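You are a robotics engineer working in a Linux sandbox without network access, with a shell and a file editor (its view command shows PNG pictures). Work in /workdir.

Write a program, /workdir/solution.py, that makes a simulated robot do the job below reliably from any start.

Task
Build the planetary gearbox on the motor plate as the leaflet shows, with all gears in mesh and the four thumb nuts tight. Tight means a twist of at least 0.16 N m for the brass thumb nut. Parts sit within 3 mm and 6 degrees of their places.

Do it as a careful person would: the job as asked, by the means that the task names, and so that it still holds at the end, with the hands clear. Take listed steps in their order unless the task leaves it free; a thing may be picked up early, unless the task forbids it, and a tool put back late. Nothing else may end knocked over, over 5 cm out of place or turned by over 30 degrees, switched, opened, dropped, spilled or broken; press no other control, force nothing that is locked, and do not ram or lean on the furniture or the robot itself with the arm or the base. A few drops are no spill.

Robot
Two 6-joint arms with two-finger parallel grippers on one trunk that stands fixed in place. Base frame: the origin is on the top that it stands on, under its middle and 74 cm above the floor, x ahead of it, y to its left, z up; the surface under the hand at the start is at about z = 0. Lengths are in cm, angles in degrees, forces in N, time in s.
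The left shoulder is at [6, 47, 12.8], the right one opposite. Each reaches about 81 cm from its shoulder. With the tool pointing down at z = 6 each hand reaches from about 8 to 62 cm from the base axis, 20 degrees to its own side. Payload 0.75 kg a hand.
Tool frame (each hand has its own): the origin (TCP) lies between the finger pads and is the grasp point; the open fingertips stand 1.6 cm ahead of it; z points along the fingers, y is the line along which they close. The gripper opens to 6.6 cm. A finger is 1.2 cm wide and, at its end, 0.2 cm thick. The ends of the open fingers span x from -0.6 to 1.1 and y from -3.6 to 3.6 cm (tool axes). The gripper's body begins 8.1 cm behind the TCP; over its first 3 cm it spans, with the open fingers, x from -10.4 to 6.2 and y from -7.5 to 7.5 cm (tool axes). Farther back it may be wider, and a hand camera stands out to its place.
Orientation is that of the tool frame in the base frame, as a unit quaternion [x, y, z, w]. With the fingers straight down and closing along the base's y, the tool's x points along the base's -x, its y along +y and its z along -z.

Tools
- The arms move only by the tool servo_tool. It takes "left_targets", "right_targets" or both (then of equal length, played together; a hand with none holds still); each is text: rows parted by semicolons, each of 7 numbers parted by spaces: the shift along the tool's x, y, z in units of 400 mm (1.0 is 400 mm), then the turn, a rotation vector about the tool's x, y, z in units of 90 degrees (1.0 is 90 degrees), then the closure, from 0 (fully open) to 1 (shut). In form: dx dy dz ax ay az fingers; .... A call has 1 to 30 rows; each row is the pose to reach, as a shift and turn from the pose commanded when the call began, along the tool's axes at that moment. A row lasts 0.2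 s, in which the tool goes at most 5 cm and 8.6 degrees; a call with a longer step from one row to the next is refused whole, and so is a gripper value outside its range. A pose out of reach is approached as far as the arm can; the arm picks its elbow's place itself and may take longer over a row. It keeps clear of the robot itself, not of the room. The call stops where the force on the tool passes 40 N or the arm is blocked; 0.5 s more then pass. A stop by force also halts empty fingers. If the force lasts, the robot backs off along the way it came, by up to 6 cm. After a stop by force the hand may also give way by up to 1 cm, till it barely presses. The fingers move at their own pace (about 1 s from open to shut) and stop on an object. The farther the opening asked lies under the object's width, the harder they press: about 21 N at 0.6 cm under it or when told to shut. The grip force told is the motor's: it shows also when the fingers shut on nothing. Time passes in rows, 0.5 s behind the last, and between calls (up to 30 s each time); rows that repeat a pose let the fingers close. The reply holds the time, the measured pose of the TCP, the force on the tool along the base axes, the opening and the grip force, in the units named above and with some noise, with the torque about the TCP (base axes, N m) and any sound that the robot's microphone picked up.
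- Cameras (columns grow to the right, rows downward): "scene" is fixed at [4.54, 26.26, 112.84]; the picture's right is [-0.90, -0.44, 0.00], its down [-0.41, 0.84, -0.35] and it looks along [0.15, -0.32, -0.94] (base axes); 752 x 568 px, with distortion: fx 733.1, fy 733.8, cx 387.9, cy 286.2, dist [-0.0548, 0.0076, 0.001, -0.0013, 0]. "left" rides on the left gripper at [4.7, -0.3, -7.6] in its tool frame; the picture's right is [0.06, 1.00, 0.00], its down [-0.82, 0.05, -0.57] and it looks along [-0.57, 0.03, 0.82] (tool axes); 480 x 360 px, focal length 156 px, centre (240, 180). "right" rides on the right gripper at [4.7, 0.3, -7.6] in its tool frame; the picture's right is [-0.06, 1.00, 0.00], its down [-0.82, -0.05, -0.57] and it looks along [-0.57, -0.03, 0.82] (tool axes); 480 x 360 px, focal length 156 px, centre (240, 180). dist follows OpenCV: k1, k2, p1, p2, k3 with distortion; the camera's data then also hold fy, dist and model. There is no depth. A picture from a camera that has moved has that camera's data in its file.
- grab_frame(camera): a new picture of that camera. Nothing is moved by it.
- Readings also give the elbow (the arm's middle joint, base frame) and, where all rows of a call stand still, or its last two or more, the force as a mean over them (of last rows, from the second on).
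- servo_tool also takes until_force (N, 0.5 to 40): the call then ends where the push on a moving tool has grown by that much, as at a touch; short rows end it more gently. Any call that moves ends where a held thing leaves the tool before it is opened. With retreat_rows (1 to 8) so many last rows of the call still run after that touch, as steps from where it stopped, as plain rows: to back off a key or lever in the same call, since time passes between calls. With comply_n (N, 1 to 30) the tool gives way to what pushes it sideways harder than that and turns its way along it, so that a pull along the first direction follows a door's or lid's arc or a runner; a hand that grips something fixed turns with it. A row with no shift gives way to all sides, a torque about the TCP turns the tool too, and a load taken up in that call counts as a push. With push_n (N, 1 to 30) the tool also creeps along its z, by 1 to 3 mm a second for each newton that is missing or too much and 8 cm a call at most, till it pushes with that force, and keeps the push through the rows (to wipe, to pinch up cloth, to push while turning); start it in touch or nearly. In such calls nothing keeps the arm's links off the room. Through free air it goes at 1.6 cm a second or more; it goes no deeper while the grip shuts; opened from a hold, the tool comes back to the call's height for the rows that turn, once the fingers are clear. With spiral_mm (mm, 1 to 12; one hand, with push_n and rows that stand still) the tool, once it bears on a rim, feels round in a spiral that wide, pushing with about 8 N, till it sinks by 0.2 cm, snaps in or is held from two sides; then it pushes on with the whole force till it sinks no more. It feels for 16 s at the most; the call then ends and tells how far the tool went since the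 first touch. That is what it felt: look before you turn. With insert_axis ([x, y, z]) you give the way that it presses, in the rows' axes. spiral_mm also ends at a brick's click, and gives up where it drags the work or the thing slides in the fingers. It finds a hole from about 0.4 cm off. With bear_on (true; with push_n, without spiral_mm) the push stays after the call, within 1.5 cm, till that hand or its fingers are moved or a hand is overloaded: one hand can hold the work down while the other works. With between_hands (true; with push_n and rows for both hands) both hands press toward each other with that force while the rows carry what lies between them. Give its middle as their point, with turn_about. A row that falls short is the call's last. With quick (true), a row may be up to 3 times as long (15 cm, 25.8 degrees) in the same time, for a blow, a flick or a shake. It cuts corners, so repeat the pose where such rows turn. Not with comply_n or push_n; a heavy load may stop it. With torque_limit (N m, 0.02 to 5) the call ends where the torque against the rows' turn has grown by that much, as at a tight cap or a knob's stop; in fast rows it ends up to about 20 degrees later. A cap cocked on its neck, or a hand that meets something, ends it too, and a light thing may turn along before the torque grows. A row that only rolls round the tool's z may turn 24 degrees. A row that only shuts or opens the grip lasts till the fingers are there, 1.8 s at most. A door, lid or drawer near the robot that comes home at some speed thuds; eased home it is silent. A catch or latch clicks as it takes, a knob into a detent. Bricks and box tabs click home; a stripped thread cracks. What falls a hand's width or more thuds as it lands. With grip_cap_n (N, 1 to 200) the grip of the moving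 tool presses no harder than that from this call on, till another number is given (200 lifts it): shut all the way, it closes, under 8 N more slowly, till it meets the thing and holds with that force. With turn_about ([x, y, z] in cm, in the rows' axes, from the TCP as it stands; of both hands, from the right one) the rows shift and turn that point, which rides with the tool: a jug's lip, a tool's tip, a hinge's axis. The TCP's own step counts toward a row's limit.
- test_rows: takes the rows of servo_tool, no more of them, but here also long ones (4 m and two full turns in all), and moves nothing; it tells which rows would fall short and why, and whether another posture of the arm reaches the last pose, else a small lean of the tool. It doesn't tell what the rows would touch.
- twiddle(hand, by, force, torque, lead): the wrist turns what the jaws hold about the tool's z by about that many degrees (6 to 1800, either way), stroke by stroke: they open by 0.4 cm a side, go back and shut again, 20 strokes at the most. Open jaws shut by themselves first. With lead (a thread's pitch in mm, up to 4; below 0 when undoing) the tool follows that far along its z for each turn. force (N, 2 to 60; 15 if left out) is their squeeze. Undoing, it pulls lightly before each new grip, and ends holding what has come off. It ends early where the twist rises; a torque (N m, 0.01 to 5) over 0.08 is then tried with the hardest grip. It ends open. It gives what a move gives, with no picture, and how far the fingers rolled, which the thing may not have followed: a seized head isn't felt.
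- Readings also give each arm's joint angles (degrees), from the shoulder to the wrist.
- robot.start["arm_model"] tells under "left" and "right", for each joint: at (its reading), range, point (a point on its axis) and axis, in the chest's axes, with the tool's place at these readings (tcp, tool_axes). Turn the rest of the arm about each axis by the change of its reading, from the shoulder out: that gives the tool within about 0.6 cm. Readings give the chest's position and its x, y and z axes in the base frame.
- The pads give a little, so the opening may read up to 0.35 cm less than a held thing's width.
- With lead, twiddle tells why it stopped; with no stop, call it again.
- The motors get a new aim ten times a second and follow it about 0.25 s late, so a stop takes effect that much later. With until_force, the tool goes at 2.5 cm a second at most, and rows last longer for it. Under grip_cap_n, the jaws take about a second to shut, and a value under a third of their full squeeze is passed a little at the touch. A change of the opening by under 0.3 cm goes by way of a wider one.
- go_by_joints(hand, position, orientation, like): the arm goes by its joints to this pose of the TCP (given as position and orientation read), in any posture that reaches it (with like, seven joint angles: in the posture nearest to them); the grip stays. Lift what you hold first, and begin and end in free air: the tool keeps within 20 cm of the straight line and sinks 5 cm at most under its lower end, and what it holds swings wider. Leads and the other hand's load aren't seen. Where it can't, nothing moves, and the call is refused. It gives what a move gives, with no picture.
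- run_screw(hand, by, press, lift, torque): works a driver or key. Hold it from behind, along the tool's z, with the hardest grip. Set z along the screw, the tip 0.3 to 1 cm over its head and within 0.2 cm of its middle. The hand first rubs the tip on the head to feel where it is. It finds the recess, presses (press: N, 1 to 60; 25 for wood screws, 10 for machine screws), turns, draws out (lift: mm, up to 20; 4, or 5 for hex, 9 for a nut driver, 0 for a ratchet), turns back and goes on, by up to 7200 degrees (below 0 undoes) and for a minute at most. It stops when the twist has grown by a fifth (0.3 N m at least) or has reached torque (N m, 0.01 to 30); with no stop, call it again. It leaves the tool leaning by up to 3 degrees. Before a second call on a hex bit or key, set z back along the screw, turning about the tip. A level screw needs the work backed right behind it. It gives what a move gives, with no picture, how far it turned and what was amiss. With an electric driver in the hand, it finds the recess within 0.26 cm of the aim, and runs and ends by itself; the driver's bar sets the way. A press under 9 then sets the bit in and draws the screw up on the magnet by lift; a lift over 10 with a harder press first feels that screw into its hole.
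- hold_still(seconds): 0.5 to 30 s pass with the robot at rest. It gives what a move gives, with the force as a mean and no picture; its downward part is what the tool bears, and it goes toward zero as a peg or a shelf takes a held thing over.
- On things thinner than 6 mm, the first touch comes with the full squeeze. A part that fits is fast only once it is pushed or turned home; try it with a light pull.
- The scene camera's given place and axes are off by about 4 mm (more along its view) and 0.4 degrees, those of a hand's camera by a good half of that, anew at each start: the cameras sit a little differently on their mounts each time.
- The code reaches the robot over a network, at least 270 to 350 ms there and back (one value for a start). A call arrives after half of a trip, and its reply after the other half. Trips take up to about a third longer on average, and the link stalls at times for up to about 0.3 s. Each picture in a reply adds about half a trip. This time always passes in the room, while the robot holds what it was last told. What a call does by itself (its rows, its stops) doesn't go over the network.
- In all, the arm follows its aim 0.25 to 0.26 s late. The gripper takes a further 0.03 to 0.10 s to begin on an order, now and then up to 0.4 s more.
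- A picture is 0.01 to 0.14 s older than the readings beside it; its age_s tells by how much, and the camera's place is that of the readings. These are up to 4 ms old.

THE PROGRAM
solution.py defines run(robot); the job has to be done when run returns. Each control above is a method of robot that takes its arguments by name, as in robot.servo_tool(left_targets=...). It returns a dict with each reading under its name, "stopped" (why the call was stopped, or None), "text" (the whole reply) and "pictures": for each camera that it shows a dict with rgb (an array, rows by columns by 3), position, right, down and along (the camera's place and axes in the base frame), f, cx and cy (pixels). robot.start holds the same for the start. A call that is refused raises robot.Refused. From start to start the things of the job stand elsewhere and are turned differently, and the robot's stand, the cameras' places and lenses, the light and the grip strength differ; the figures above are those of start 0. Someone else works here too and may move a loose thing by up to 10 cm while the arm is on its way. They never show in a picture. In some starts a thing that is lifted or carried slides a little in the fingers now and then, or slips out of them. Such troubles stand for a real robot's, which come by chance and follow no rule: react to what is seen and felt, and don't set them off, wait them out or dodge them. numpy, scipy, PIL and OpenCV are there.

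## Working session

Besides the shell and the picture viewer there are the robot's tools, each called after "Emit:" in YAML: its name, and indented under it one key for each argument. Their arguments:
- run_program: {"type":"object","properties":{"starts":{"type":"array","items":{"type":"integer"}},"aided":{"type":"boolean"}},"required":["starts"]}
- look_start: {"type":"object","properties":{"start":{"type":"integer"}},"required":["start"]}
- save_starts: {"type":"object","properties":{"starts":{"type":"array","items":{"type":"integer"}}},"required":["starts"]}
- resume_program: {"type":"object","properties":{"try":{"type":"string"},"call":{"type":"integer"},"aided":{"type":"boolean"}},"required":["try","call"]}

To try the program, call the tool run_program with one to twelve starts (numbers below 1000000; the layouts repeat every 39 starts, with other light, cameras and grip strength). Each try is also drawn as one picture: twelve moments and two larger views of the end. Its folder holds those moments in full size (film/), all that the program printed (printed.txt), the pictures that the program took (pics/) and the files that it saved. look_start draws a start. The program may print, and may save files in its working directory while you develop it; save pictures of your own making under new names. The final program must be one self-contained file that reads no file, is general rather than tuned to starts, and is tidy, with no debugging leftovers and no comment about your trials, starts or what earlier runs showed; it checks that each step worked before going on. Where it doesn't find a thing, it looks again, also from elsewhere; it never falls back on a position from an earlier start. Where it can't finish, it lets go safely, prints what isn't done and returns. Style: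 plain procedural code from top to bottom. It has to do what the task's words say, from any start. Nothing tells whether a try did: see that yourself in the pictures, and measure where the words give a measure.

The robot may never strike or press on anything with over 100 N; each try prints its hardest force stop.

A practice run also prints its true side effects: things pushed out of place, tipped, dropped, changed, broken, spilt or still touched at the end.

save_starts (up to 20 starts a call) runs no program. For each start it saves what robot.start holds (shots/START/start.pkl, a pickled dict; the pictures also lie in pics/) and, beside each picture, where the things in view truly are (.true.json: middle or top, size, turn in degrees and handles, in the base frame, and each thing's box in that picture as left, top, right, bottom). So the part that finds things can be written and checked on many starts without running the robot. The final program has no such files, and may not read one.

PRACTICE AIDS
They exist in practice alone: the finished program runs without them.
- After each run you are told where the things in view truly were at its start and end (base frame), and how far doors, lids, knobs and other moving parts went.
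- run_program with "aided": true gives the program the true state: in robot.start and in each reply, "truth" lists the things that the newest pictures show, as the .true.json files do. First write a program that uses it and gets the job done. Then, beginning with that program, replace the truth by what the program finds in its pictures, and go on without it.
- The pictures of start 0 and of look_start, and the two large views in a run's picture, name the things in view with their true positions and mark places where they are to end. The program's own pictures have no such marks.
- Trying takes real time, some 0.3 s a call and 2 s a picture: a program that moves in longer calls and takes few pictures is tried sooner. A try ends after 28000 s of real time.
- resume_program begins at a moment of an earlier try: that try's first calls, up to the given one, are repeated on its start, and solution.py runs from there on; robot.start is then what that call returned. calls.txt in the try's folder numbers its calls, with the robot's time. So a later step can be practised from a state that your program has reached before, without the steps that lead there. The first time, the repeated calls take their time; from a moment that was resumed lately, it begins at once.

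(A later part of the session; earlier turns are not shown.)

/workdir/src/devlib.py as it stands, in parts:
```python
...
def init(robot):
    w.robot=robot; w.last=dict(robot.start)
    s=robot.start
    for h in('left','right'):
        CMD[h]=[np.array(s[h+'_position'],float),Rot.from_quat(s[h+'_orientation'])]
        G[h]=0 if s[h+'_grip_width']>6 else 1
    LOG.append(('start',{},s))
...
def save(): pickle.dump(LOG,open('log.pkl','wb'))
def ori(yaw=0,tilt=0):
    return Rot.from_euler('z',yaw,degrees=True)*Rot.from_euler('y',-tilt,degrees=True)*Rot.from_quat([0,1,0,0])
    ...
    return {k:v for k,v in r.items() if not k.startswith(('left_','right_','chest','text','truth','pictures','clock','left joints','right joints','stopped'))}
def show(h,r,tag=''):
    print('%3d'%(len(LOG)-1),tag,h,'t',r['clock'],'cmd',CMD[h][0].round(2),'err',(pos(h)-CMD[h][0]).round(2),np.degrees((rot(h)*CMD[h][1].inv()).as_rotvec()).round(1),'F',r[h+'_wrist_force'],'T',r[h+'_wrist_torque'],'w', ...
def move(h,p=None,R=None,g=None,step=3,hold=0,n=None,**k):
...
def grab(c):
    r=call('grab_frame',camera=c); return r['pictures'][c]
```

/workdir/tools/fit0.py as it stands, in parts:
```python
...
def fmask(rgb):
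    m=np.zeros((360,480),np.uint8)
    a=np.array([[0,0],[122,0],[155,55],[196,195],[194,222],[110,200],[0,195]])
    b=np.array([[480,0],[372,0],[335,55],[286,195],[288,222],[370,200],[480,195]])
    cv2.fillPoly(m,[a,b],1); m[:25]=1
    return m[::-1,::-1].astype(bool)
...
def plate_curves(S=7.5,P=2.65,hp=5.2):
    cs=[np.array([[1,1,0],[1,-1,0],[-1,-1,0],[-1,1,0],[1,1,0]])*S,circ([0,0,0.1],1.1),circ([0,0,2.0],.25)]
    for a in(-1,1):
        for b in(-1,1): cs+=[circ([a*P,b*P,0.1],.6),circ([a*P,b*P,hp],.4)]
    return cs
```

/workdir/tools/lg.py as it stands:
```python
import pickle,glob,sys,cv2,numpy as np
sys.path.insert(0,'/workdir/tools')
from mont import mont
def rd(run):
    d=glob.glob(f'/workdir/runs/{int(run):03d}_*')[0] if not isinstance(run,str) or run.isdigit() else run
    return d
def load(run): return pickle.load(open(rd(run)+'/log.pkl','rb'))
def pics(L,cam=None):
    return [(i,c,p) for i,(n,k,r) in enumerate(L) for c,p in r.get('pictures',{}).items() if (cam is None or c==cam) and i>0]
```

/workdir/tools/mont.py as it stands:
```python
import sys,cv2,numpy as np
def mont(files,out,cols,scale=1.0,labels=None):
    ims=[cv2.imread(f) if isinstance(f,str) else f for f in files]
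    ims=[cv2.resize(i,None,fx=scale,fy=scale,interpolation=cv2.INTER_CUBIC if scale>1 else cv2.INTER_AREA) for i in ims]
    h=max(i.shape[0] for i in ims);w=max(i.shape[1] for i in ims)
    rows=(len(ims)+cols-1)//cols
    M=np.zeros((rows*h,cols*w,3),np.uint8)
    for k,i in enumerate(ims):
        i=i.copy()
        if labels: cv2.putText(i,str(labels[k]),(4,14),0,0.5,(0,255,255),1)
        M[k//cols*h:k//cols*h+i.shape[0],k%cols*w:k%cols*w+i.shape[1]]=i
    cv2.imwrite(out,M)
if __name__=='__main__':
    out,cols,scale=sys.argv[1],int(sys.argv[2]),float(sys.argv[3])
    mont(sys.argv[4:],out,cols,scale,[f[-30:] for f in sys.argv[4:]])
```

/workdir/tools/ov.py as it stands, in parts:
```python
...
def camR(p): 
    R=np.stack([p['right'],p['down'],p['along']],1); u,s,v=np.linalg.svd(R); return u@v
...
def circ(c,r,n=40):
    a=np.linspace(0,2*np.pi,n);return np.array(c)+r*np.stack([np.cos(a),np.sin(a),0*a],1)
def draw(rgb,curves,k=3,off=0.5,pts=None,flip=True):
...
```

```bash
cd /workdir; cat > tools/kin1.py <<'E'
import sys;sys.path.insert(0,'tools')
from kin0 import *
from scipy.optimize import least_squares
A=pickle.load(open('kin.pkl','rb'))
def grav(d):
    ax,pt=d['ax'],d['pt'];sh,el,wr=pt[1],pt[2],pt[4];z=(d['tcp']-wr)/20
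    ms=[(0.8,sh+.68*(el-sh),1),(0.73,el+.6*(wr-el),2),(0.9,wr+z*9,5)]
    tau=np.zeros(6)
    for m,r,last in ms:
        for k in range(last+1): tau[k]+=np.cross((r-pt[k])/100,[0,0,-9.81*m])@ax[k]
    return tau
def predict(d,x):
    dq=np.radians(x[:6]+x[6:12]*d['tau'])
    R=d['R0']@Rot.from_rotvec(np.radians(x[12:15])).as_matrix();t=d['t0']+d['Rt']@x[15:18]
    for k in range(5,-1,-1):
        Q=Rot.from_rotvec(d['ax'][k]*dq[k]).as_matrix();R=Q@R;t=Q@(t-d['pt'][k])+d['pt'][k]
    return R,t
def resid(d,x,pl):
    R,t=predict(d,x);Z=Rot.from_euler('z',-pl[3],degrees=True).as_matrix()
    R=Z@R;t=Z@(t-pl[:3])
    return np.r_[Rot.from_matrix(R@d['R'].T).as_rotvec(),t-d['t']],R,t
if __name__=='__main__':
  for s,D in A.items():
    L=load(f'runs/007_start{s}')
    for h in D:
        for d in D[h]: d['tau']=grav(d)
    sig=np.r_[[3]*6,[1]*6,[.3]*3,[.25]*3]
    def f(x):
        out=[x[:18]/sig,x[18:36]/sig,[x[39]/.5]]
        for j,h in enumerate(D):
            for d in D[h]: 
                r=d['U']@resid(d,x[18*j:18*j+18],x[36:])[0]; n=np.linalg.norm(r)
                out.append(r*np.sqrt(np.log1p(n*n/9)*9)/max(n,1e-9))
        return np.concatenate(out)
    x=np.r_[np.zeros(36),34.5,-.9,5,0]
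    for it in range(2):
        for h in D:
            for d in D[h]:
                Cv=np.linalg.inv(d['info']['H']+np.eye(6)*1e-3)+np.diag(np.r_[[.001]*3,[.015]*3]**2)
                d['U']=np.linalg.cholesky(np.linalg.inv(Cv)).T
        sol=least_squares(f,x,max_nfev=15);x=sol.x
        for j,h in enumerate(D):
            for d in D[h]:
                _,R,t=resid(d,x[18*j:18*j+18],x[36:])
                d['R'],d['t'],d['info']=fit(L[d['i']][2]['pictures'][h]['rgb'],R,t,fmask(0),rngs=(4,3,2,2))
    sd=np.sqrt(np.diag(np.linalg.inv(sol.jac.T@sol.jac)))
    print('start',s,'plate',x[36:],sd[36:])
    for j,h in enumerate(D):
        y=x[18*j:18*j+18];e=sd[18*j:18*j+18]
        print(h,'off',y[:6],'comp',y[6:12],'cam',y[12:]);print('   sd',e[:6],e[6:12],e[12:])
        r=np.array([resid(d,y,x[36:])[0] for d in D[h]]);n=[np.linalg.norm(d['U']@a) for d,a in zip(D[h],r)]
        print('   med',np.degrees(np.median(abs(r[:,:3]),0)),np.median(abs(r[:,3:]),0),np.round(n,1))
    print(D['left'][0]['tau'])
  pickle.dump(A,open('kin2.pkl','wb'))
E
time python3 tools/kin1.py
```

```text
start 2 plate [33.88  0.1   5.98 -0.19] [0.05 0.04 0.07 0.05]
left off [ 1.55  0.34 -0.72 -3.94 -0.59  1.58] comp [ 0.   -0.02 -0.02 -0.36 -0.19 -0.02] cam [ 0.22 -0.07 -0.07 -0.21 -0.09 -0.07]
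   sd [0.05 0.16 0.31 0.03 0.08 0.3 ] [1.   0.01 0.08 0.18 0.22 1.  ] [0.04 0.17 0.24 0.02 0.03 0.06]
   med [0.11 0.14 0.08] [0.04 0.03 0.03] [1.1 1.4 1.3 1.1 1.3 1.1 1.2 1.  1.6 1.7 1.2 1.4 1.7 1.3 4.  0.9 1.1 3.  1.4 1.5 0.8 2.  2.4 1.7 1.8 1.4 3.8 1.5 1.9 2.  3.8 2.2 2.7 2.  3.4 2.4 2.5 2.7 1.8 2.1]
right off [-0.53  0.2  -0.49  1.01  0.72  2.22] comp [-0.   -0.01 -0.06 -0.26  0.16 -0.  ] cam [-0.24  0.15  0.12 -0.16  0.15  0.16]
   sd [0.05 0.16 0.3  0.03 0.08 0.3 ] [1.   0.01 0.08 0.19 0.2  1.  ] [0.05 0.17 0.24 0.02 0.03 0.06]
   med [0.09 0.11 0.03] [0.03 0.04 0.04] [ 0.8  0.8  1.4  0.5  0.9  0.5  1.2  1.4  1.   1.   1.2  2.4  1.5  1.1  1.5  0.5  2.8  0.9  1.6 11.3  0.8  1.   1.   1.   0.9  1.   1.6  1.4  1.4  1.   0.8  0.4  0.9
  1.2  1.   1.1  2.   2.2  1.6 11.2  0.8  1.4]
[ 0.    8.17  3.93  0.01 -0.   -0.  ]
start 16 plate [33.79 -0.1   6.07 -0.47] [0.05 0.04 0.07 0.06]
left off [ 0.5  -0.17  0.37 -0.21 -1.87  0.28] comp [ 0.    0.01 -0.1  -0.54 -0.4  -0.  ] cam [-0.02 -0.1  -0.11 -0.13  0.23 -0.48]
   sd [0.05 0.15 0.33 0.03 0.07 0.3 ] [1.   0.01 0.08 0.17 0.2  1.  ] [0.04 0.17 0.24 0.02 0.03 0.06]
   med [0.1  0.1  0.07] [0.03 0.04 0.03] [0.9 1.  1.  1.6 1.9 1.  0.9 1.2 1.7 1.  1.7 1.3 2.  1.4 2.6 0.7 1.4 1.4 0.9 1.  0.8 2.  1.3 1.9 0.7 1.3 1.2 1.  1.4 2.2 1.5 1.1 1.2 1.6 7.4 2.3 2.2 2.1 1.5 1.5]
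right off [-1.26 -0.6   0.83  2.11  0.54 -1.22] comp [-0.    0.02 -0.13 -0.32 -0.17 -0.  ] cam [-0.11  0.1   0.03 -0.38  0.04  0.22]
   sd [0.05 0.17 0.36 0.03 0.08 0.3 ] [1.   0.01 0.09 0.19 0.2  1.  ] [0.05 0.17 0.24 0.02 0.03 0.06]
   med [0.11 0.15 0.04] [0.06 0.03 0.04] [ 1.2  0.9  2.   0.7  1.7  1.5  1.1  0.8  0.9  1.6  1.4  1.   1.2  0.9  1.2  1.5  1.8  1.3  0.6  1.6  1.5  1.   1.4  1.   1.   1.1  2.4  1.8  0.9  0.7  0.8  1.1  1.2
  0.9  1.3  1.3 10.2  2.9  4.5  1.9  1.6 22.2]
[ 0.    8.19  3.93  0.01 -0.   -0.  ]
start 14 plate [33.6  -0.45  6.05 -1.05] [0.05 0.04 0.07 0.06]
left off [ 1.19 -0.26  1.27 -0.32 -2.5   3.64] comp [ 0.    0.02 -0.28 -0.3   0.01 -0.  ] cam [-0.    0.17  0.08  0.02 -0.08 -0.35]
   sd [0.05 0.16 0.33 0.03 0.07 0.3 ] [1.   0.01 0.08 0.17 0.21 1.  ] [0.04 0.17 0.24 0.02 0.03 0.06]
   med [0.07 0.13 0.06] [0.04 0.03 0.03] [0.8 1.  1.7 1.4 1.5 1.6 0.9 1.4 1.2 1.9 1.3 1.  0.9 1.3 1.7 1.2 1.6 2.5 1.3 2.3 1.2 1.2 1.7 2.1 2.  2.3 1.5 1.5 2.6 3.6 1.6 0.9 2.5 1.3 2.5 3.8 3.8 3.1 1.5 1.8]
right off [-2.32 -1.09  1.07  3.67  2.43 -1.5 ] comp [ 0.    0.04 -0.14 -0.06 -0.04 -0.  ] cam [-0.07  0.2   0.14  0.19  0.   -0.33]
   sd [0.05 0.17 0.32 0.03 0.08 0.3 ] [1.   0.01 0.08 0.19 0.21 1.  ] [0.05 0.17 0.24 0.02 0.03 0.06]
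   med [0.09 0.07 0.03] [0.03 0.03 0.03] [ 1.2  1.2  1.1  1.2  0.9  0.7  0.6  0.8  0.7  1.1  2.   1.4  1.3  1.5  1.   1.1  1.1  1.7  0.7  1.3  0.8  1.5  1.3  1.2  0.7  1.6  6.1  1.7  1.4  0.9  1.   1.3  2.3
  1.4  1.6  1.2  1.8  1.9  2.8  2.5  1.7 21. ]
[ 0.    8.1   3.94 -0.    0.    0.  ]
start 38 plate [32.94 -0.42  6.01 -0.51] [0.05 0.04 0.07 0.06]
left off [-0.17 -0.28  0.35  1.95  0.01 -0.22] comp [ 0.    0.01 -0.06 -0.54 -0.21  0.  ] cam [-0.15  0.02  0.04 -0.12 -0.14  0.1 ]
   sd [0.05 0.16 0.34 0.03 0.07 0.3 ] [1.   0.01 0.08 0.17 0.21 1.  ] [0.04 0.17 0.24 0.02 0.03 0.06]
   med [0.13 0.08 0.06] [0.03 0.03 0.04] [1.3 0.8 0.8 1.5 1.3 0.8 0.9 1.2 1.4 0.9 1.6 0.9 2.1 1.2 4.7 0.9 1.3 1.5 1.  1.5 1.2 0.8 1.2 1.9 0.7 1.1 0.8 1.5 2.  1.9 0.7 1.3 1.4 2.  7.9 2.2 2.3 2.2 1.6 1.4]
right off [ 0.13 -0.02  0.52 -2.5   2.92  5.05] comp [ 0.   -0.   -0.15 -0.16  0.05 -0.  ] cam [-0.18  0.17  0.19  0.01 -0.03 -0.14]
   sd [0.05 0.17 0.38 0.03 0.08 0.3 ] [1.   0.01 0.09 0.18 0.21 1.  ] [0.04 0.18 0.24 0.02 0.03 0.06]
   med [0.15 0.13 0.06] [0.04 0.06 0.05] [ 1.   0.9  1.9  1.3  1.9  1.4  0.8  1.1  0.9  1.3  1.5  0.7  1.6  1.6  1.6  1.6  0.6  1.3  1.3  2.4  1.4  1.2  1.8  1.6  1.8  1.4  2.6  1.8  1.2  1.1  1.5  1.5  2.3
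  1.5  2.   1.5 12.2  3.1  2.8  3.4  1.7  2.2]
[ 0.    8.15  3.94 -0.    0.   -0.  ]
real	1m8.747s
user	1m16.368s
sys	0m0.358s
```

```bash
cd /workdir; cat > tools/kin2.py <<'E'
import sys;sys.path.insert(0,'tools')
from kin1 import *
X={'left':np.array([1.55,0.34,-0.72,-3.94,-0.59,1.58, 0,-0.02,-0.02,-0.36,-0.19,-0.02,0.22,-0.07,-0.07,-0.21,-0.09,-0.07]),
'right':np.array([-0.53,0.2,-0.49,1.01,0.72,2.22,-0.,-0.01,-0.06,-0.26,0.16,-0.,-0.24,0.15,0.12,-0.16,0.15,0.16])}
def pose(L,i,h):
    p=L[i][2]['pictures'][h];r=L[i-1][2]
    ax,pt,tcp=fk(L[0][2]['arm_model'][h],r[h+'_joint angles'])
    d=dict(R0=camR(p),t0=p['position'],ax=ax,pt=pt,tcp=np.array(r[h+'_position']),Rt=Rot.from_quat(r[h+'_orientation']).as_matrix());d['tau']=grav(d)
    return predict(d,X[h])
if __name__=='__main__':
    L=load(6);T=load('runs/007_start2')[0][2]['truth']
    out=[]
    for i,h in((38,'right'),(44,'right'),(52,'right'),(58,'right'),(110,'left'),(118,'left'),(124,'left'),(29,'right')):
        R,t=pose(L,i,h);cs=[]
        for o in T:
            c=np.array(o['centre']);c[2]=0
            if (c-t)@R[:,2]<3: continue
            cs+=[circ(c,o['size'][0]/2),circ(c+[0,0,o['size'][2]],o['size'][0]/2)]
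        cs+=[c+[33.88,.1,5.98] for c in plate_curves(hp=5.7)]
        cs=[c for c in cs if ((c-t)@R[:,2]).min()>1]
        out.append(draw(L[i][2]['pictures'][h]['rgb'],[prj(R,t,c) for c in cs],2)[200:,100:-100])
    mont(out,'view/a.png',2,1)
E
python3 tools/kin2.py
```

```text
(no output)
```

View /workdir/view/a.png

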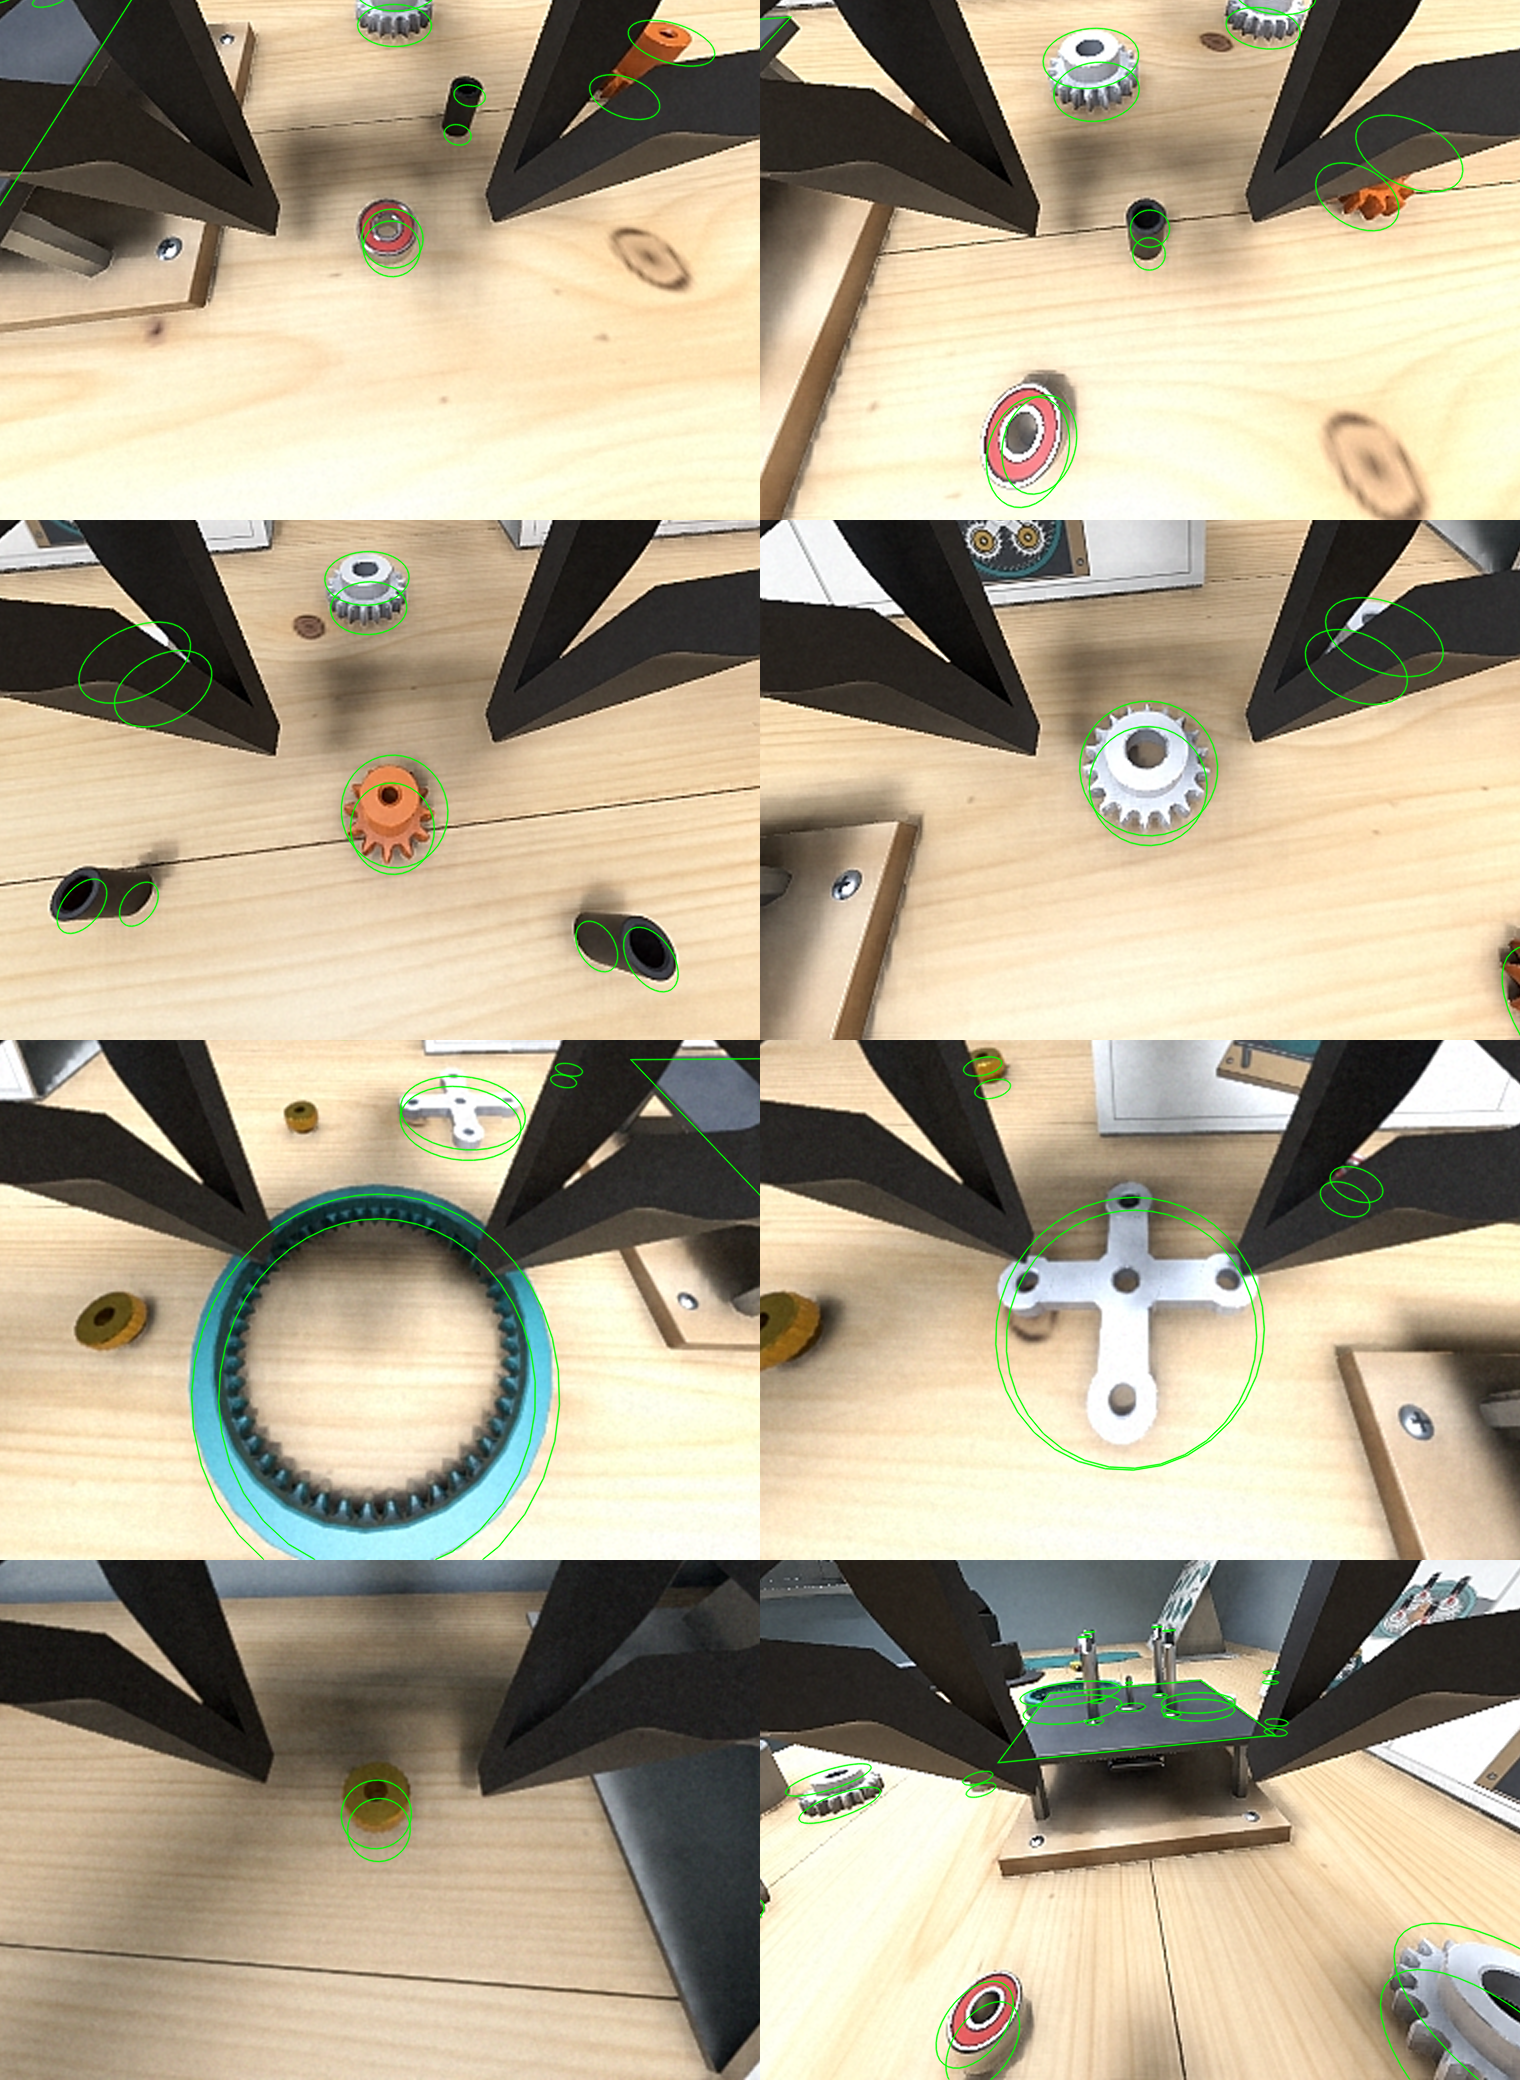

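```bash
cd /workdir; cat > tools/fr.py <<'E'
import sys;sys.path.insert(0,'tools')
from lg import *
from scipy.spatial.transform import Rotation as Rot
np.set_printoptions(precision=2,suppress=True,linewidth=170)
J=[0,1,3,4,5,6]
def fk(am,q):
    R=np.eye(3);t=np.zeros(3);ax=[];pt=[]
    for k,qq in zip(J,q):
        a=np.array(am['axis'][k]);a=a/np.linalg.norm(a);p=np.array(am['point'][k])+[0,0,12.8]
        ax.append(R@a);pt.append(R@p+t)
        Q=Rot.from_rotvec(a*np.radians(qq-am['at'][k])).as_matrix()
        t=R@(p-Q@p)+t;R=R@Q
    return np.array(ax),np.array(pt),R@(np.array(am['tcp'])+[0,0,12.8])+t,Rot.from_matrix(R@np.array(am['tool_axes']).T)
def ik(am,q,p,R):
    q=np.array(q,float)
    for i in range(5):
        ax,pt,t,r=fk(am,q)
        Jm=np.r_[np.cross(ax,t-pt).T,ax.T]
        q+=np.degrees(np.linalg.solve(Jm,np.r_[p-t,(R*r.inv()).as_rotvec()]))
    return q
def errs(L,h):
    s=L[0][2];am=s['arm_model'][h];p=np.array(s[h+'_position']);R=Rot.from_quat(s[h+'_orientation']);out=[];qp=np.array(s[h+'_joint angles'])[J]
    for i,(n,k,r) in enumerate(L):
        if n=='servo_tool' and h+'_targets' in k:
            row=np.array(k[h+'_targets'].split(';')[-1].split(),float)
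            p=p+R.apply(row[:3]*40);R=R*Rot.from_rotvec(np.radians(row[3:6]*90))
            q=ik(am,np.array(r[h+'_joint angles'])[J],np.array(r[h+'_position']),Rot.from_quat(r[h+'_orientation']));qc=ik(am,q,p,R)
            out.append((i,qc-qp,q-qc,q,np.array(r[h+'_wrist_force'])));qp=qc
    return out
if __name__=='__main__':
    for i,d,e,q,F in errs(load(6),'right')[15:70]: print(i,d,e,F)
    for s in(2,16,14,38):
      for h in('left','right'):
        E=errs(load(f'runs/007_start{s}'),h);d=np.array([e[1] for e in E]);e=np.array([e[2] for e in E])
        print(s,h,'pos',np.array([np.median(e[d[:,k]>2,k]) for k in range(6)]),'neg',np.array([np.median(e[d[:,k]<-2,k]) for k in range(6)]),'sd',np.array([np.std(e[d[:,k]<-2,k]) for k in range(6)]))
E
python3 tools/fr.py
```

```text
32 [-11.84   3.53 -11.01  31.91   9.24  17.02] [ 0.05 -0.03  0.45 -0.94 -0.08 -0.13] [-2.1 -4.2 -0.5]
34 [ -6.52 -16.89  23.6   -0.    -6.67 -46.53] [ 0.17  1.24 -0.23 -0.55  0.01  0.46] [ 1.8  4.1 -0.8]
35 [-7.53  0.03  8.22 -0.   -8.25 -7.53] [ 0.12  0.75 -0.02 -0.4   0.    0.19] [ 2.3  2.6 -0.1]
37 [ 0.    3.79  3.32  0.   -7.11 -0.01] [ 0.14 -0.3  -0.24 -0.49  0.11  0.29] [0.3 0.5 1.2]
39 [-0.   -3.79 -3.32 -0.    7.11  0.01] [ 0.12  0.98  0.66 -0.45 -0.25  0.21] [ 0.8  1.  -2. ]
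41 [-9.94  0.42 -0.59 -0.01  0.18 -9.93] [-0.1   0.44  0.58 -0.27 -0.29  0.03] [ 0.1 -0.9 -1.1]
43 [ 0.    3.25  2.95  0.   -6.2  -0.  ] [-0.07 -0.32 -0.16 -0.29  0.07  0.08] [-0.8  1.2  1.6]
45 [-0.   -3.25 -2.95 -0.    6.2   0.  ] [-0.05  1.13  0.36 -0.26 -0.11  0.07] [-0.2 -0.1 -1.9]
47 [-13.5   -8.07  10.82  -0.01  -2.75 -13.5 ] [-0.11  0.83 -0.29 -0.06  0.03 -0.19] [ 3.4  1.4 -0.6]
49 [ 0.    3.12  2.68  0.   -5.8  -0.  ] [-0.09 -0.36 -0.55 -0.06  0.41 -0.17] [0.3 0.4 0.8]
51 [-1.73  1.72 -4.63 -0.    2.91 -1.73] [-0.   -0.49  0.31 -0.07  0.08 -0.08] [-2.8 -1.3  0. ]
53 [-0.   -1.93 -1.82 -0.    3.75  0.  ] [-0.    0.72  0.34  0.02  0.12 -0.13] [-0.8  0.5 -1.8]
55 [  8.09  19.93 -29.63   0.     9.7    8.09] [-0.14 -0.26  0.44 -0.02 -0.02 -0.25] [-3.9 -2.7  0. ]
57 [ 0.    2.09  2.67  0.   -4.76 -0.  ] [-0.11 -0.31 -0.42 -0.03  0.31 -0.21] [0.5 0.  1.4]
59 [-0.   -2.69 -3.7  -0.    6.39  0.  ] [-0.11  1.43  0.19 -0.04  0.01 -0.22] [ 0.1 -0.4 -2.4]
61 [ -0.99 -18.44  25.24   0.    -6.79  -1.  ] [ 0.1   0.96 -0.21 -0.02 -0.02 -0.  ] [2.5 1.8 0. ]
66 [-0.05  0.07 -0.09 -0.    0.02 -0.05] [ 0.11  0.72  0.04 -0.02 -0.03  0.12] [ 1.4  1.2 -0.7]
67 [-0.05  0.07 -0.09 -0.    0.02 -0.05] [ 0.14  0.58  0.19 -0.1  -0.13  0.07] [ 0.7  0.7 -0.3]
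68 [-0.09  0.14 -0.18 -0.    0.05 -0.09] [ 0.12  0.44  0.29 -0.1  -0.09  0.04] [-0.3 -1.  -1.2]
69 [-0.09  0.14 -0.18 -0.    0.05 -0.09] [ 0.13  0.35  0.37 -0.1  -0.08  0.05] [-0.2 -0.6 -0.8]
70 [-0.19  0.28 -0.37 -0.    0.09 -0.19] [ 0.12  0.05  0.5  -0.08 -0.07  0.04] [-2.6 -1.  -0.8]
71 [ 0.05 -0.07  0.09  0.   -0.02  0.05] [ 0.01  0.11  0.37  0.02 -0.07 -0.11] [-1.8 -1.3 -0.9]
72 [ 0.05 -0.07  0.09  0.   -0.02  0.05] [-0.    0.15  0.28 -0.05 -0.11 -0.1 ] [-1.1  0.3 -1.3]
73 [ 0.09 -0.14  0.18  0.   -0.05  0.09] [-0.1   0.28  0.08 -0.05 -0.04 -0.19] [-0.2  0.2  0.2]
74 [ 0.09 -0.14  0.18  0.   -0.05  0.09] [-0.19  0.42 -0.1  -0.05  0.   -0.28] [ 0.6  0.8 -0.8]
75 [ 0.19 -0.28  0.37  0.   -0.09  0.19] [-0.22  0.65 -0.43 -0.05  0.1  -0.31] [2.7 1.7 0.3]
76 [ 0.06  0.05 -0.07  0.    0.02  0.06] [-0.27  0.57 -0.29 -0.05  0.05 -0.37] [ 2.1  2.1 -0.1]
77 [ 0.06  0.05 -0.07  0.    0.02  0.06] [-0.25  0.55 -0.21  0.03  0.07 -0.26] [ 1.9  1.4 -0.3]
78 [ 0.12  0.1  -0.14  0.    0.03  0.12] [-0.3   0.43 -0.03  0.03  0.01 -0.31] [1.3 0.7 0.4]
79 [ 0.12  0.11 -0.14  0.    0.03  0.12] [-0.27  0.34  0.09  0.03 -0.02 -0.28] [ 0.   0.  -0.2]
80 [ 0.25  0.21 -0.28  0.    0.07  0.25] [-0.24  0.11  0.3  -0.07  0.08 -0.21] [-1.5 -1.7 -1.5]
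81 [-0.06 -0.05  0.07 -0.   -0.02 -0.06] [-0.22  0.14  0.18  0.03  0.08 -0.23] [-0.4 -0.4 -0.1]
82 [-0.06 -0.05  0.07 -0.   -0.02 -0.06] [-0.12  0.16  0.14 -0.05  0.02 -0.1 ] [-0.5  0.5 -0.1]
83 [-0.12 -0.11  0.14 -0.   -0.03 -0.12] [ 0.    0.26 -0.01 -0.05  0.07  0.02] [ 0.   1.6 -0.5]
84 [-0.12 -0.11  0.14 -0.   -0.03 -0.12] [ 0.12  0.35 -0.13 -0.05  0.1   0.14] [ 0.6 -0.2 -0.4]
85 [-0.25 -0.21  0.28 -0.   -0.07 -0.25] [ 0.13  0.63 -0.47 -0.05  0.16  0.15] [ 1.9  1.7 -0.1]
86 [-0.   -0.04 -0.05 -0.    0.09  0.  ] [ 0.14  0.63 -0.36 -0.05  0.05  0.15] [0.9 1.3 0. ]
87 [-0.   -0.04 -0.05 -0.    0.09  0.  ] [ 0.12  0.66 -0.3  -0.05 -0.05  0.03] [ 1.3  1.3 -1.6]
88 [-0.   -0.08 -0.11 -0.    0.18  0.  ] [ 0.08  0.73 -0.22  0.    0.06 -0.04] [ 1.7  1.4 -0.4]
89 [-0.   -0.07 -0.11 -0.    0.18  0.  ] [ 0.13  0.73 -0.03 -0.1  -0.06  0.05] [ 1.5  1.2 -0.1]
90 [-0.   -0.15 -0.22 -0.    0.37  0.  ] [-0.04  0.81  0.24  0.03 -0.07 -0.16] [ 0.6  0.1 -1.9]
91 [ 0.    0.04  0.06  0.   -0.09 -0.  ] [-0.01  0.7   0.2  -0.05 -0.01 -0.1 ] [ 1.1  0.5 -1.4]
92 [ 0.    0.04  0.06  0.   -0.09 -0.  ] [ 0.02  0.71  0.02 -0.05  0.16 -0.07] [ 0.7  0.8 -1.1]
93 [ 0.    0.07  0.11  0.   -0.18 -0.  ] [ 0.01  0.56 -0.04 -0.02  0.21 -0.1 ] [ 1.7  0.9 -0.5]
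94 [ 0.    0.07  0.11  0.   -0.18 -0.  ] [ 0.03  0.5  -0.18 -0.1   0.32 -0.05] [ 1.5  1.1 -0.8]
95 [ 0.    0.15  0.22  0.   -0.37 -0.  ] [ 0.03  0.34 -0.35 -0.05  0.33 -0.07] [2.6 0.7 0.9]
96 [ 0.  0. -0. -0.  0.  0.] [ 0.02  0.32 -0.32 -0.05  0.32 -0.07] [0.8 0.8 0.3]
98 [-0. -0.  0.  0. -0. -0.] [ 0.09  0.31 -0.24 -0.37  0.05  0.24] [2.  0.7 0.8]
100 [ 0.  0.  0.  0. -0.  0.] [ 0.05  0.34 -0.27 -0.3   0.13  0.17] [1.4 1.2 1.1]
102 [-0. -0.  0.  0.  0. -0.] [ 0.05  0.33 -0.25 -0.3   0.13  0.18] [ 1.   0.9 -0.1]
104 [ 0.  0. -0. -0.  0.  0.] [ 0.05  0.31 -0.21 -0.3   0.1   0.17] [1.  1.6 0.5]
106 [-37.18 -26.7  -10.58  -0.03  37.29 -37.17] [-0.38  0.08  1.02  0.35 -0.41 -0.19] [ 0.5 -0.1 -2.6]
2 left pos [ 0.13  0.1  -0.25 -1.02 -0.19  0.03] neg [ 0.25  1.5   0.61 -0.64  0.18  0.42] sd [0.19 0.67 0.37 0.14 0.22 0.25]
2 right pos [ 0.08  0.04 -0.33 -0.58  0.02 -0.13] neg [ 0.2   1.01  0.34 -0.48  0.3   0.29] sd [0.22 0.64 0.32 0.22 0.26 0.21]
16 left pos [ 0.03  0.25 -0.41 -1.04  0.12  0.05] neg [ 0.19  1.28  0.09 -0.58  0.39  0.42] sd [0.16 0.7  0.49 0.15 0.42 0.18]
16 right pos [ 0.01 -0.07 -0.44 -0.6   0.02 -0.02] neg [ 0.23  1.05  0.22 -0.38  0.34  0.38] sd [0.13 0.67 0.58 0.16 0.27 0.17]
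14 left pos [-0.02 -0.7  -0.05 -0.21 -0.34 -0.05] neg [0.06 0.73 0.71 0.07 0.03 0.2 ] sd [0.44 0.49 0.45 0.17 0.28 0.37]
14 right pos [ 0.03 -0.1  -0.45 -0.27 -0.01 -0.18] neg [ 0.03  0.9   0.22 -0.08  0.25  0.34] sd [0.25 0.66 0.55 0.23 0.4  0.29]
38 left pos [ 0.04 -0.17 -0.44 -0.37  0.06 -0.11] neg [ 0.09  1.19  0.17 -0.05  0.54  0.23] sd [0.19 0.6  0.53 0.15 0.32 0.18]
38 right pos [-0.02 -0.53 -0.29 -0.16 -0.23 -0.17] neg [-0.08  0.71  0.43  0.03  0.25  0.24] sd [0.45 0.58 0.23 0.33 0.27 0.4 ]
```

```bash
cd /workdir; python3 - <<'E'
import sys;sys.path.insert(0,'tools')
from kin2 import *
L=load(6);out=[]
Z=Rot.from_euler('z',.19,degrees=True).as_matrix()
for i in(29,31,27,23):
    R,t=pose(L,i,'right');R=Z@R;t=Z@(t-[33.88,.1,5.98])
    rgb=L[i][2]['pictures']['right']['rgb']
    R,t,info=fit(rgb,R,t,fmask(0),rngs=(3,2,2))
    sq=np.array([[1,1,0],[1,-1,0],[-1,-1,0],[-1,1,0],[1,1,0]])
    cs=plate_curves(hp=5.7)+[sq*[7.5,9.5,0]+[0,0,z] for z in(-5.98,-4.8)]
    im=draw(rgb,[prj(R,t,c) for c in cs],5)
    c=prj(R,t,[[0,0,-1]])[0];x,y=int((480-c[0])*5),int((360-c[1])*5)
    out.append(im[max(y-400,0):y+450,max(x-480,0):x+480])
mont(out,'view/a.png',2,1)
E
```

```text
(no output)
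```

View /workdir/view/a.png

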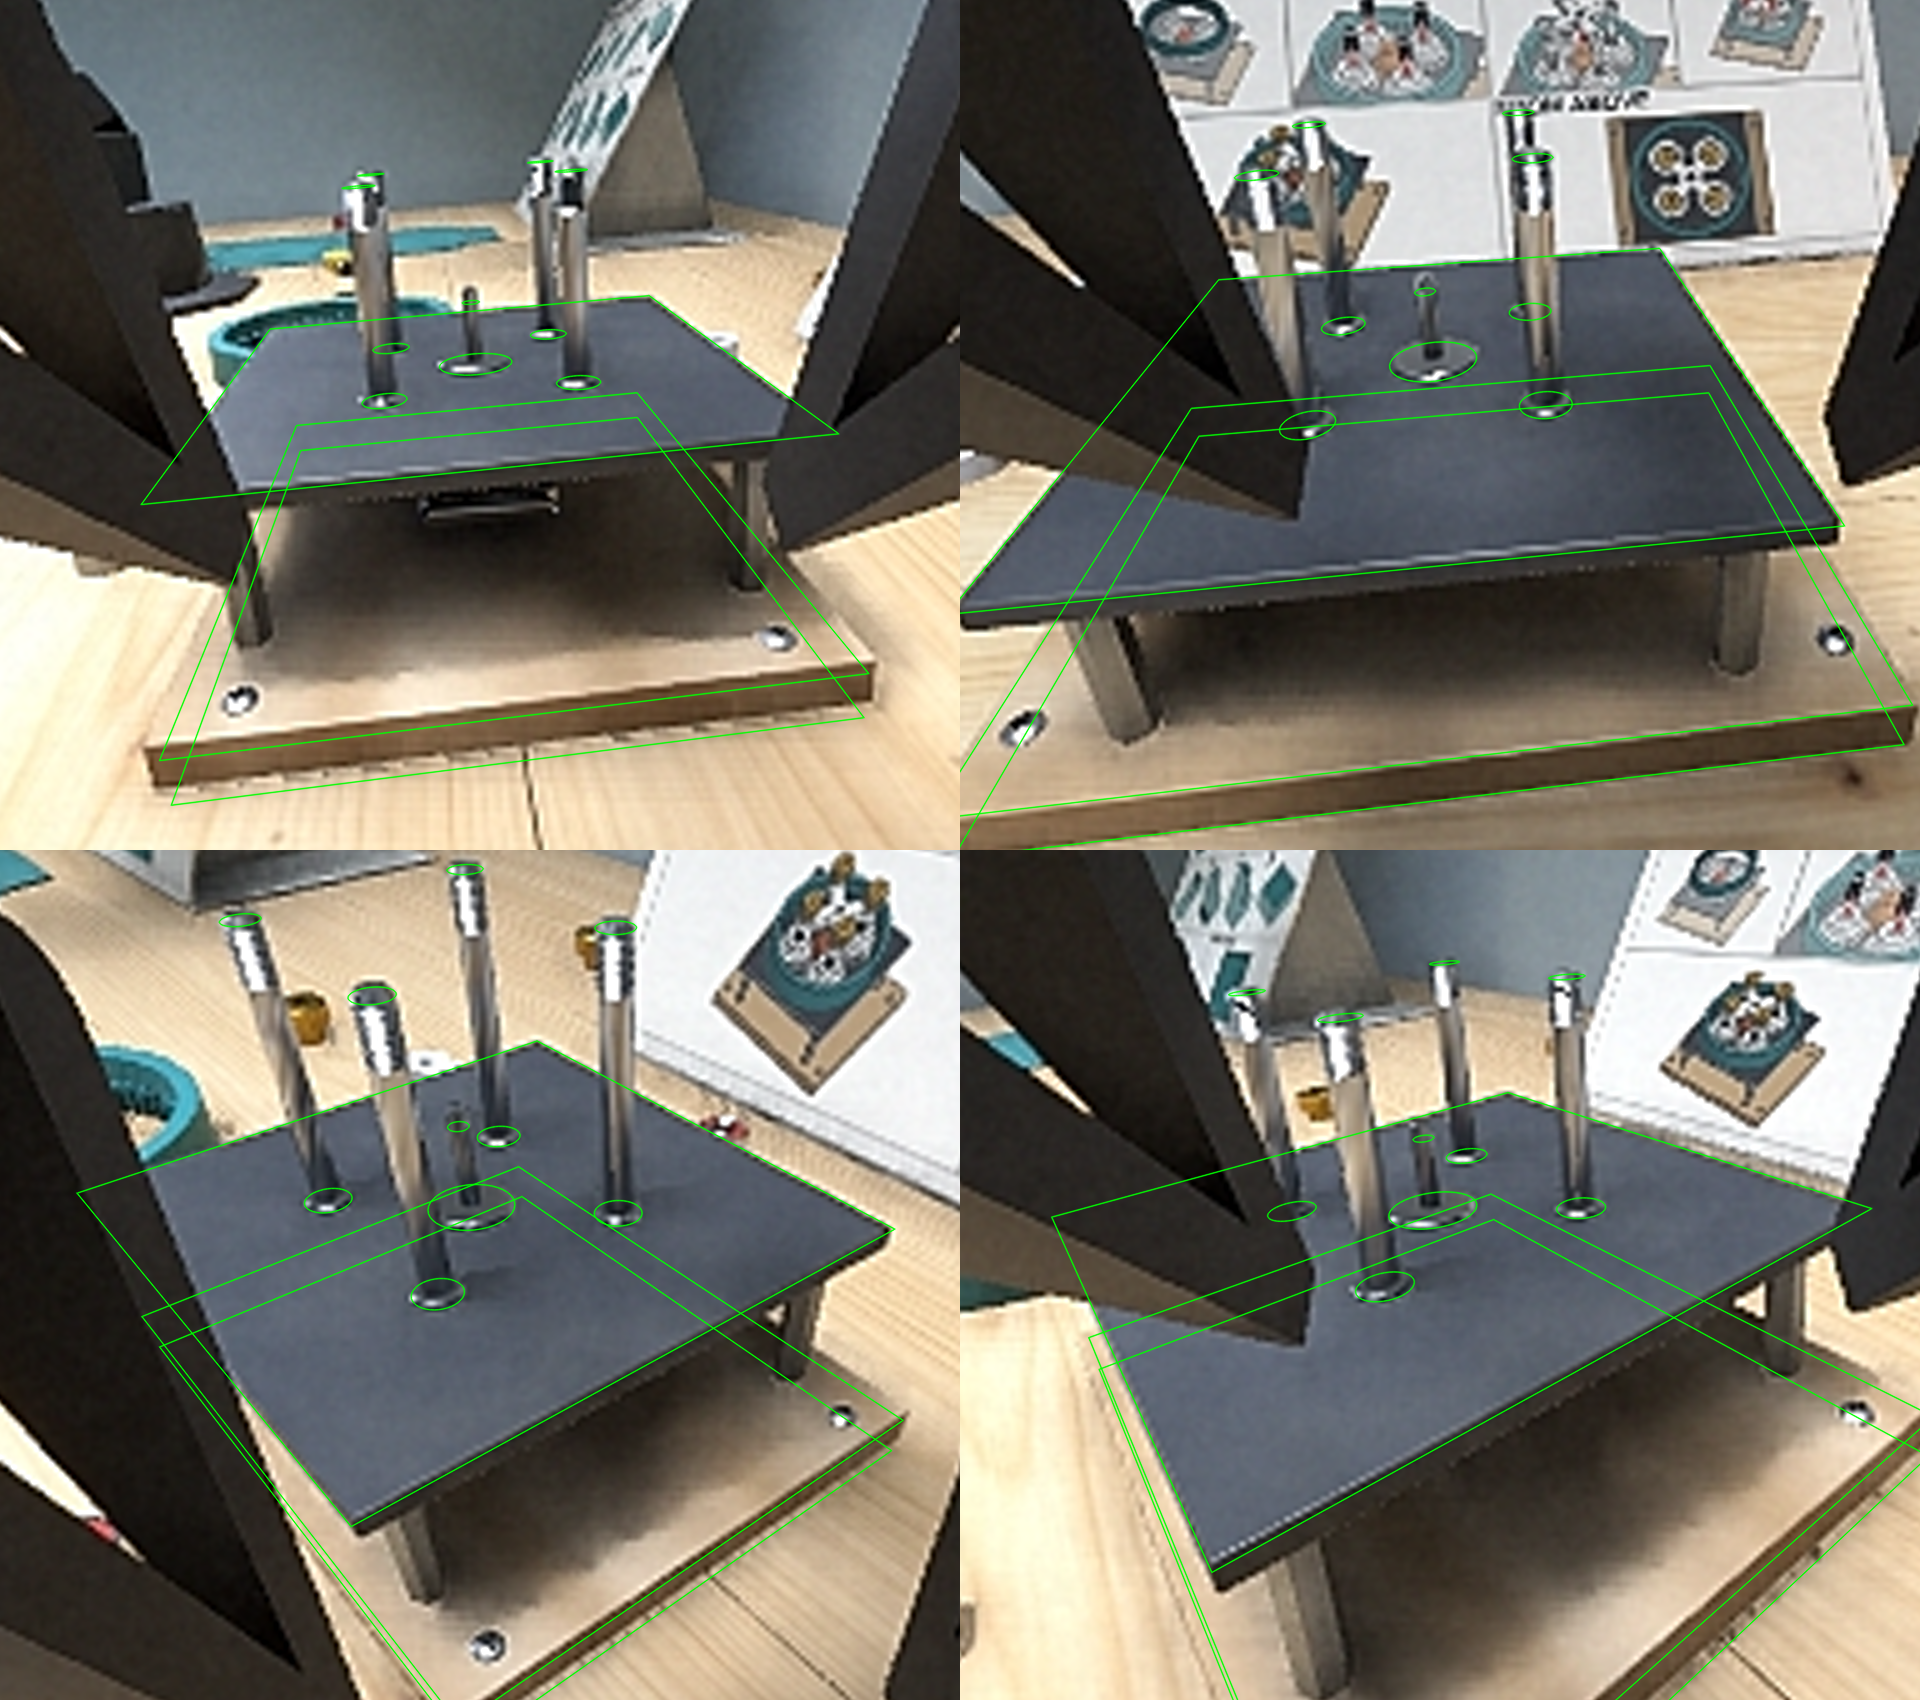

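```bash
cd /workdir; python3 - <<'E'
import re
s=open('src/devlib.py').read()
s=s.replace("def show(h,r,tag=''):\n    print(","OUT=open('trace.txt','w')\ndef say(*a): print(*a,file=OUT,flush=True)\ndef show(h,r,tag=''):\n    say(")
open('src/devlib.py','w').write(s)
E
cat > exp/e3.py <<'E'
def run(robot):
    init(robot)
    try:
        move('left',[30,47,30],ori(0))
        move('right',[30,-47,30],ori(0))
        for h,P in(('right',[(34.2,-29.5,3.3),(42.5,-18.3,2.3),(27.5,-16,1.1),(21,-28.7,2.6),(12.1,-20.8,1.1),(47.2,-29.8,2.3)]),('left',[(26.3,22.9,2.4),(43.5,16.7,1),(41.5,29,1.7),(26,34.5,1.7),(59.1,27.5,1.7)])):
            sg=1 if h=='left' else -1
            for x,y,z in P:
                az=np.degrees(np.arctan2(y-sg*47,x-6))
                move(h,[x,y,13],ori(az))
                for dy,fw,dz,tilt in((0,0,3.2,0),(0,4.5,3.2,0),(0,-3,3.2,25),(50,0,3.2,0),(-50,0,3.2,0),(0,0,8,0)):
                    if x>58 and fw>0: continue
                    if abs(y+16)<.1 and dy<0: continue
                    a=np.radians(az+dy)
                    move(h,[x+fw*np.cos(a),y+fw*np.sin(a),max(z+dz,5.5)],ori(az+dy,tilt),hold=2); grab(h)
                move(h,[x,y,13],ori(az))
            move(h,[30,sg*47,30],ori(0))
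    finally: save()
E
cat src/devlib.py exp/e3.py > solution.py
```

```text
(no output)
```

Emit:
run_program:
  starts: [2]
  aided: true

```text
start 2: the program ran to its end; ended at 236 s after 154 calls; force stops 0; side effects: none; picture: runs/008_start2/film.png
truly, at the start (base frame, cm): sun gear middle [34.2, -29.5, 1.7], turned 80.0 degrees; planet bearing middle [27.5, -16.0, 0.6], turned -174.0 degrees; planet gear middle [10.2, 0.9, 1.2], turned 71.0 degrees; pin spacer middle [32.7, -20.0, 1.3], turned -85.0 degrees; planet bearing middle [21.1, 0.8, 0.6], turned 140.0 degrees; planet gear middle [47.2, -29.8, 1.2], turned -169.0 degrees; pin spacer middle [21.0, -28.7, 1.3], turned -6.0 degrees; planet bearing middle [12.1, -20.8, 0.6], turned 116.0 degrees; planet gear middle [12.2, -10.7, 1.2], turned 61.0 degrees; pin spacer middle [29.7, -35.8, 1.3], turned -178.0 degrees; planet bearing middle [49.1, 6.5, 0.6], turned -75.0 degrees; planet gear middle [42.5, -18.3, 1.2], turned 152.0 degrees; pin spacer middle [14.6, -24.8, 1.3], turned -14.0 degrees; ring gear middle [26.3, 22.9, 1.2], turned -89.0 degrees; cross brace middle [43.5, 16.7, 0.5], turned -178.0 degrees; brass thumb nut middle [59.1, 27.5, 0.9], turned -176.0 degrees
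truly, at the end (base frame, cm): sun gear middle [34.2, -29.5, 1.7], turned 80.0 degrees; planet bearing middle [31.8, -24.0, 0.6], turned -173.0 degrees; planet gear middle [10.2, 0.9, 1.2], turned 71.0 degrees; pin spacer middle [32.7, -20.0, 1.3], turned -85.0 degrees; planet bearing middle [21.1, 0.8, 0.6], turned 140.0 degrees; planet gear middle [47.2, -29.8, 1.2], turned -169.0 degrees; pin spacer middle [21.0, -28.7, 1.3], turned -6.0 degrees; planet bearing middle [12.1, -20.8, 0.6], turned 116.0 degrees; planet gear middle [12.2, -10.7, 1.2], turned 61.0 degrees; pin spacer middle [29.7, -35.8, 1.3], turned -178.0 degrees; planet bearing middle [49.0, 6.5, 0.6], turned -75.0 degrees; planet gear middle [42.5, -18.3, 1.2], turned 152.0 degrees; pin spacer middle [14.6, -24.8, 1.3], turned -14.0 degrees; ring gear middle [26.3, 22.9, 1.2], turned -89.0 degrees; cross brace middle [43.5, 16.7, 0.5], turned -178.0 degrees; brass thumb nut middle [59.1, 27.5, 0.9], turned -176.0 degrees
```

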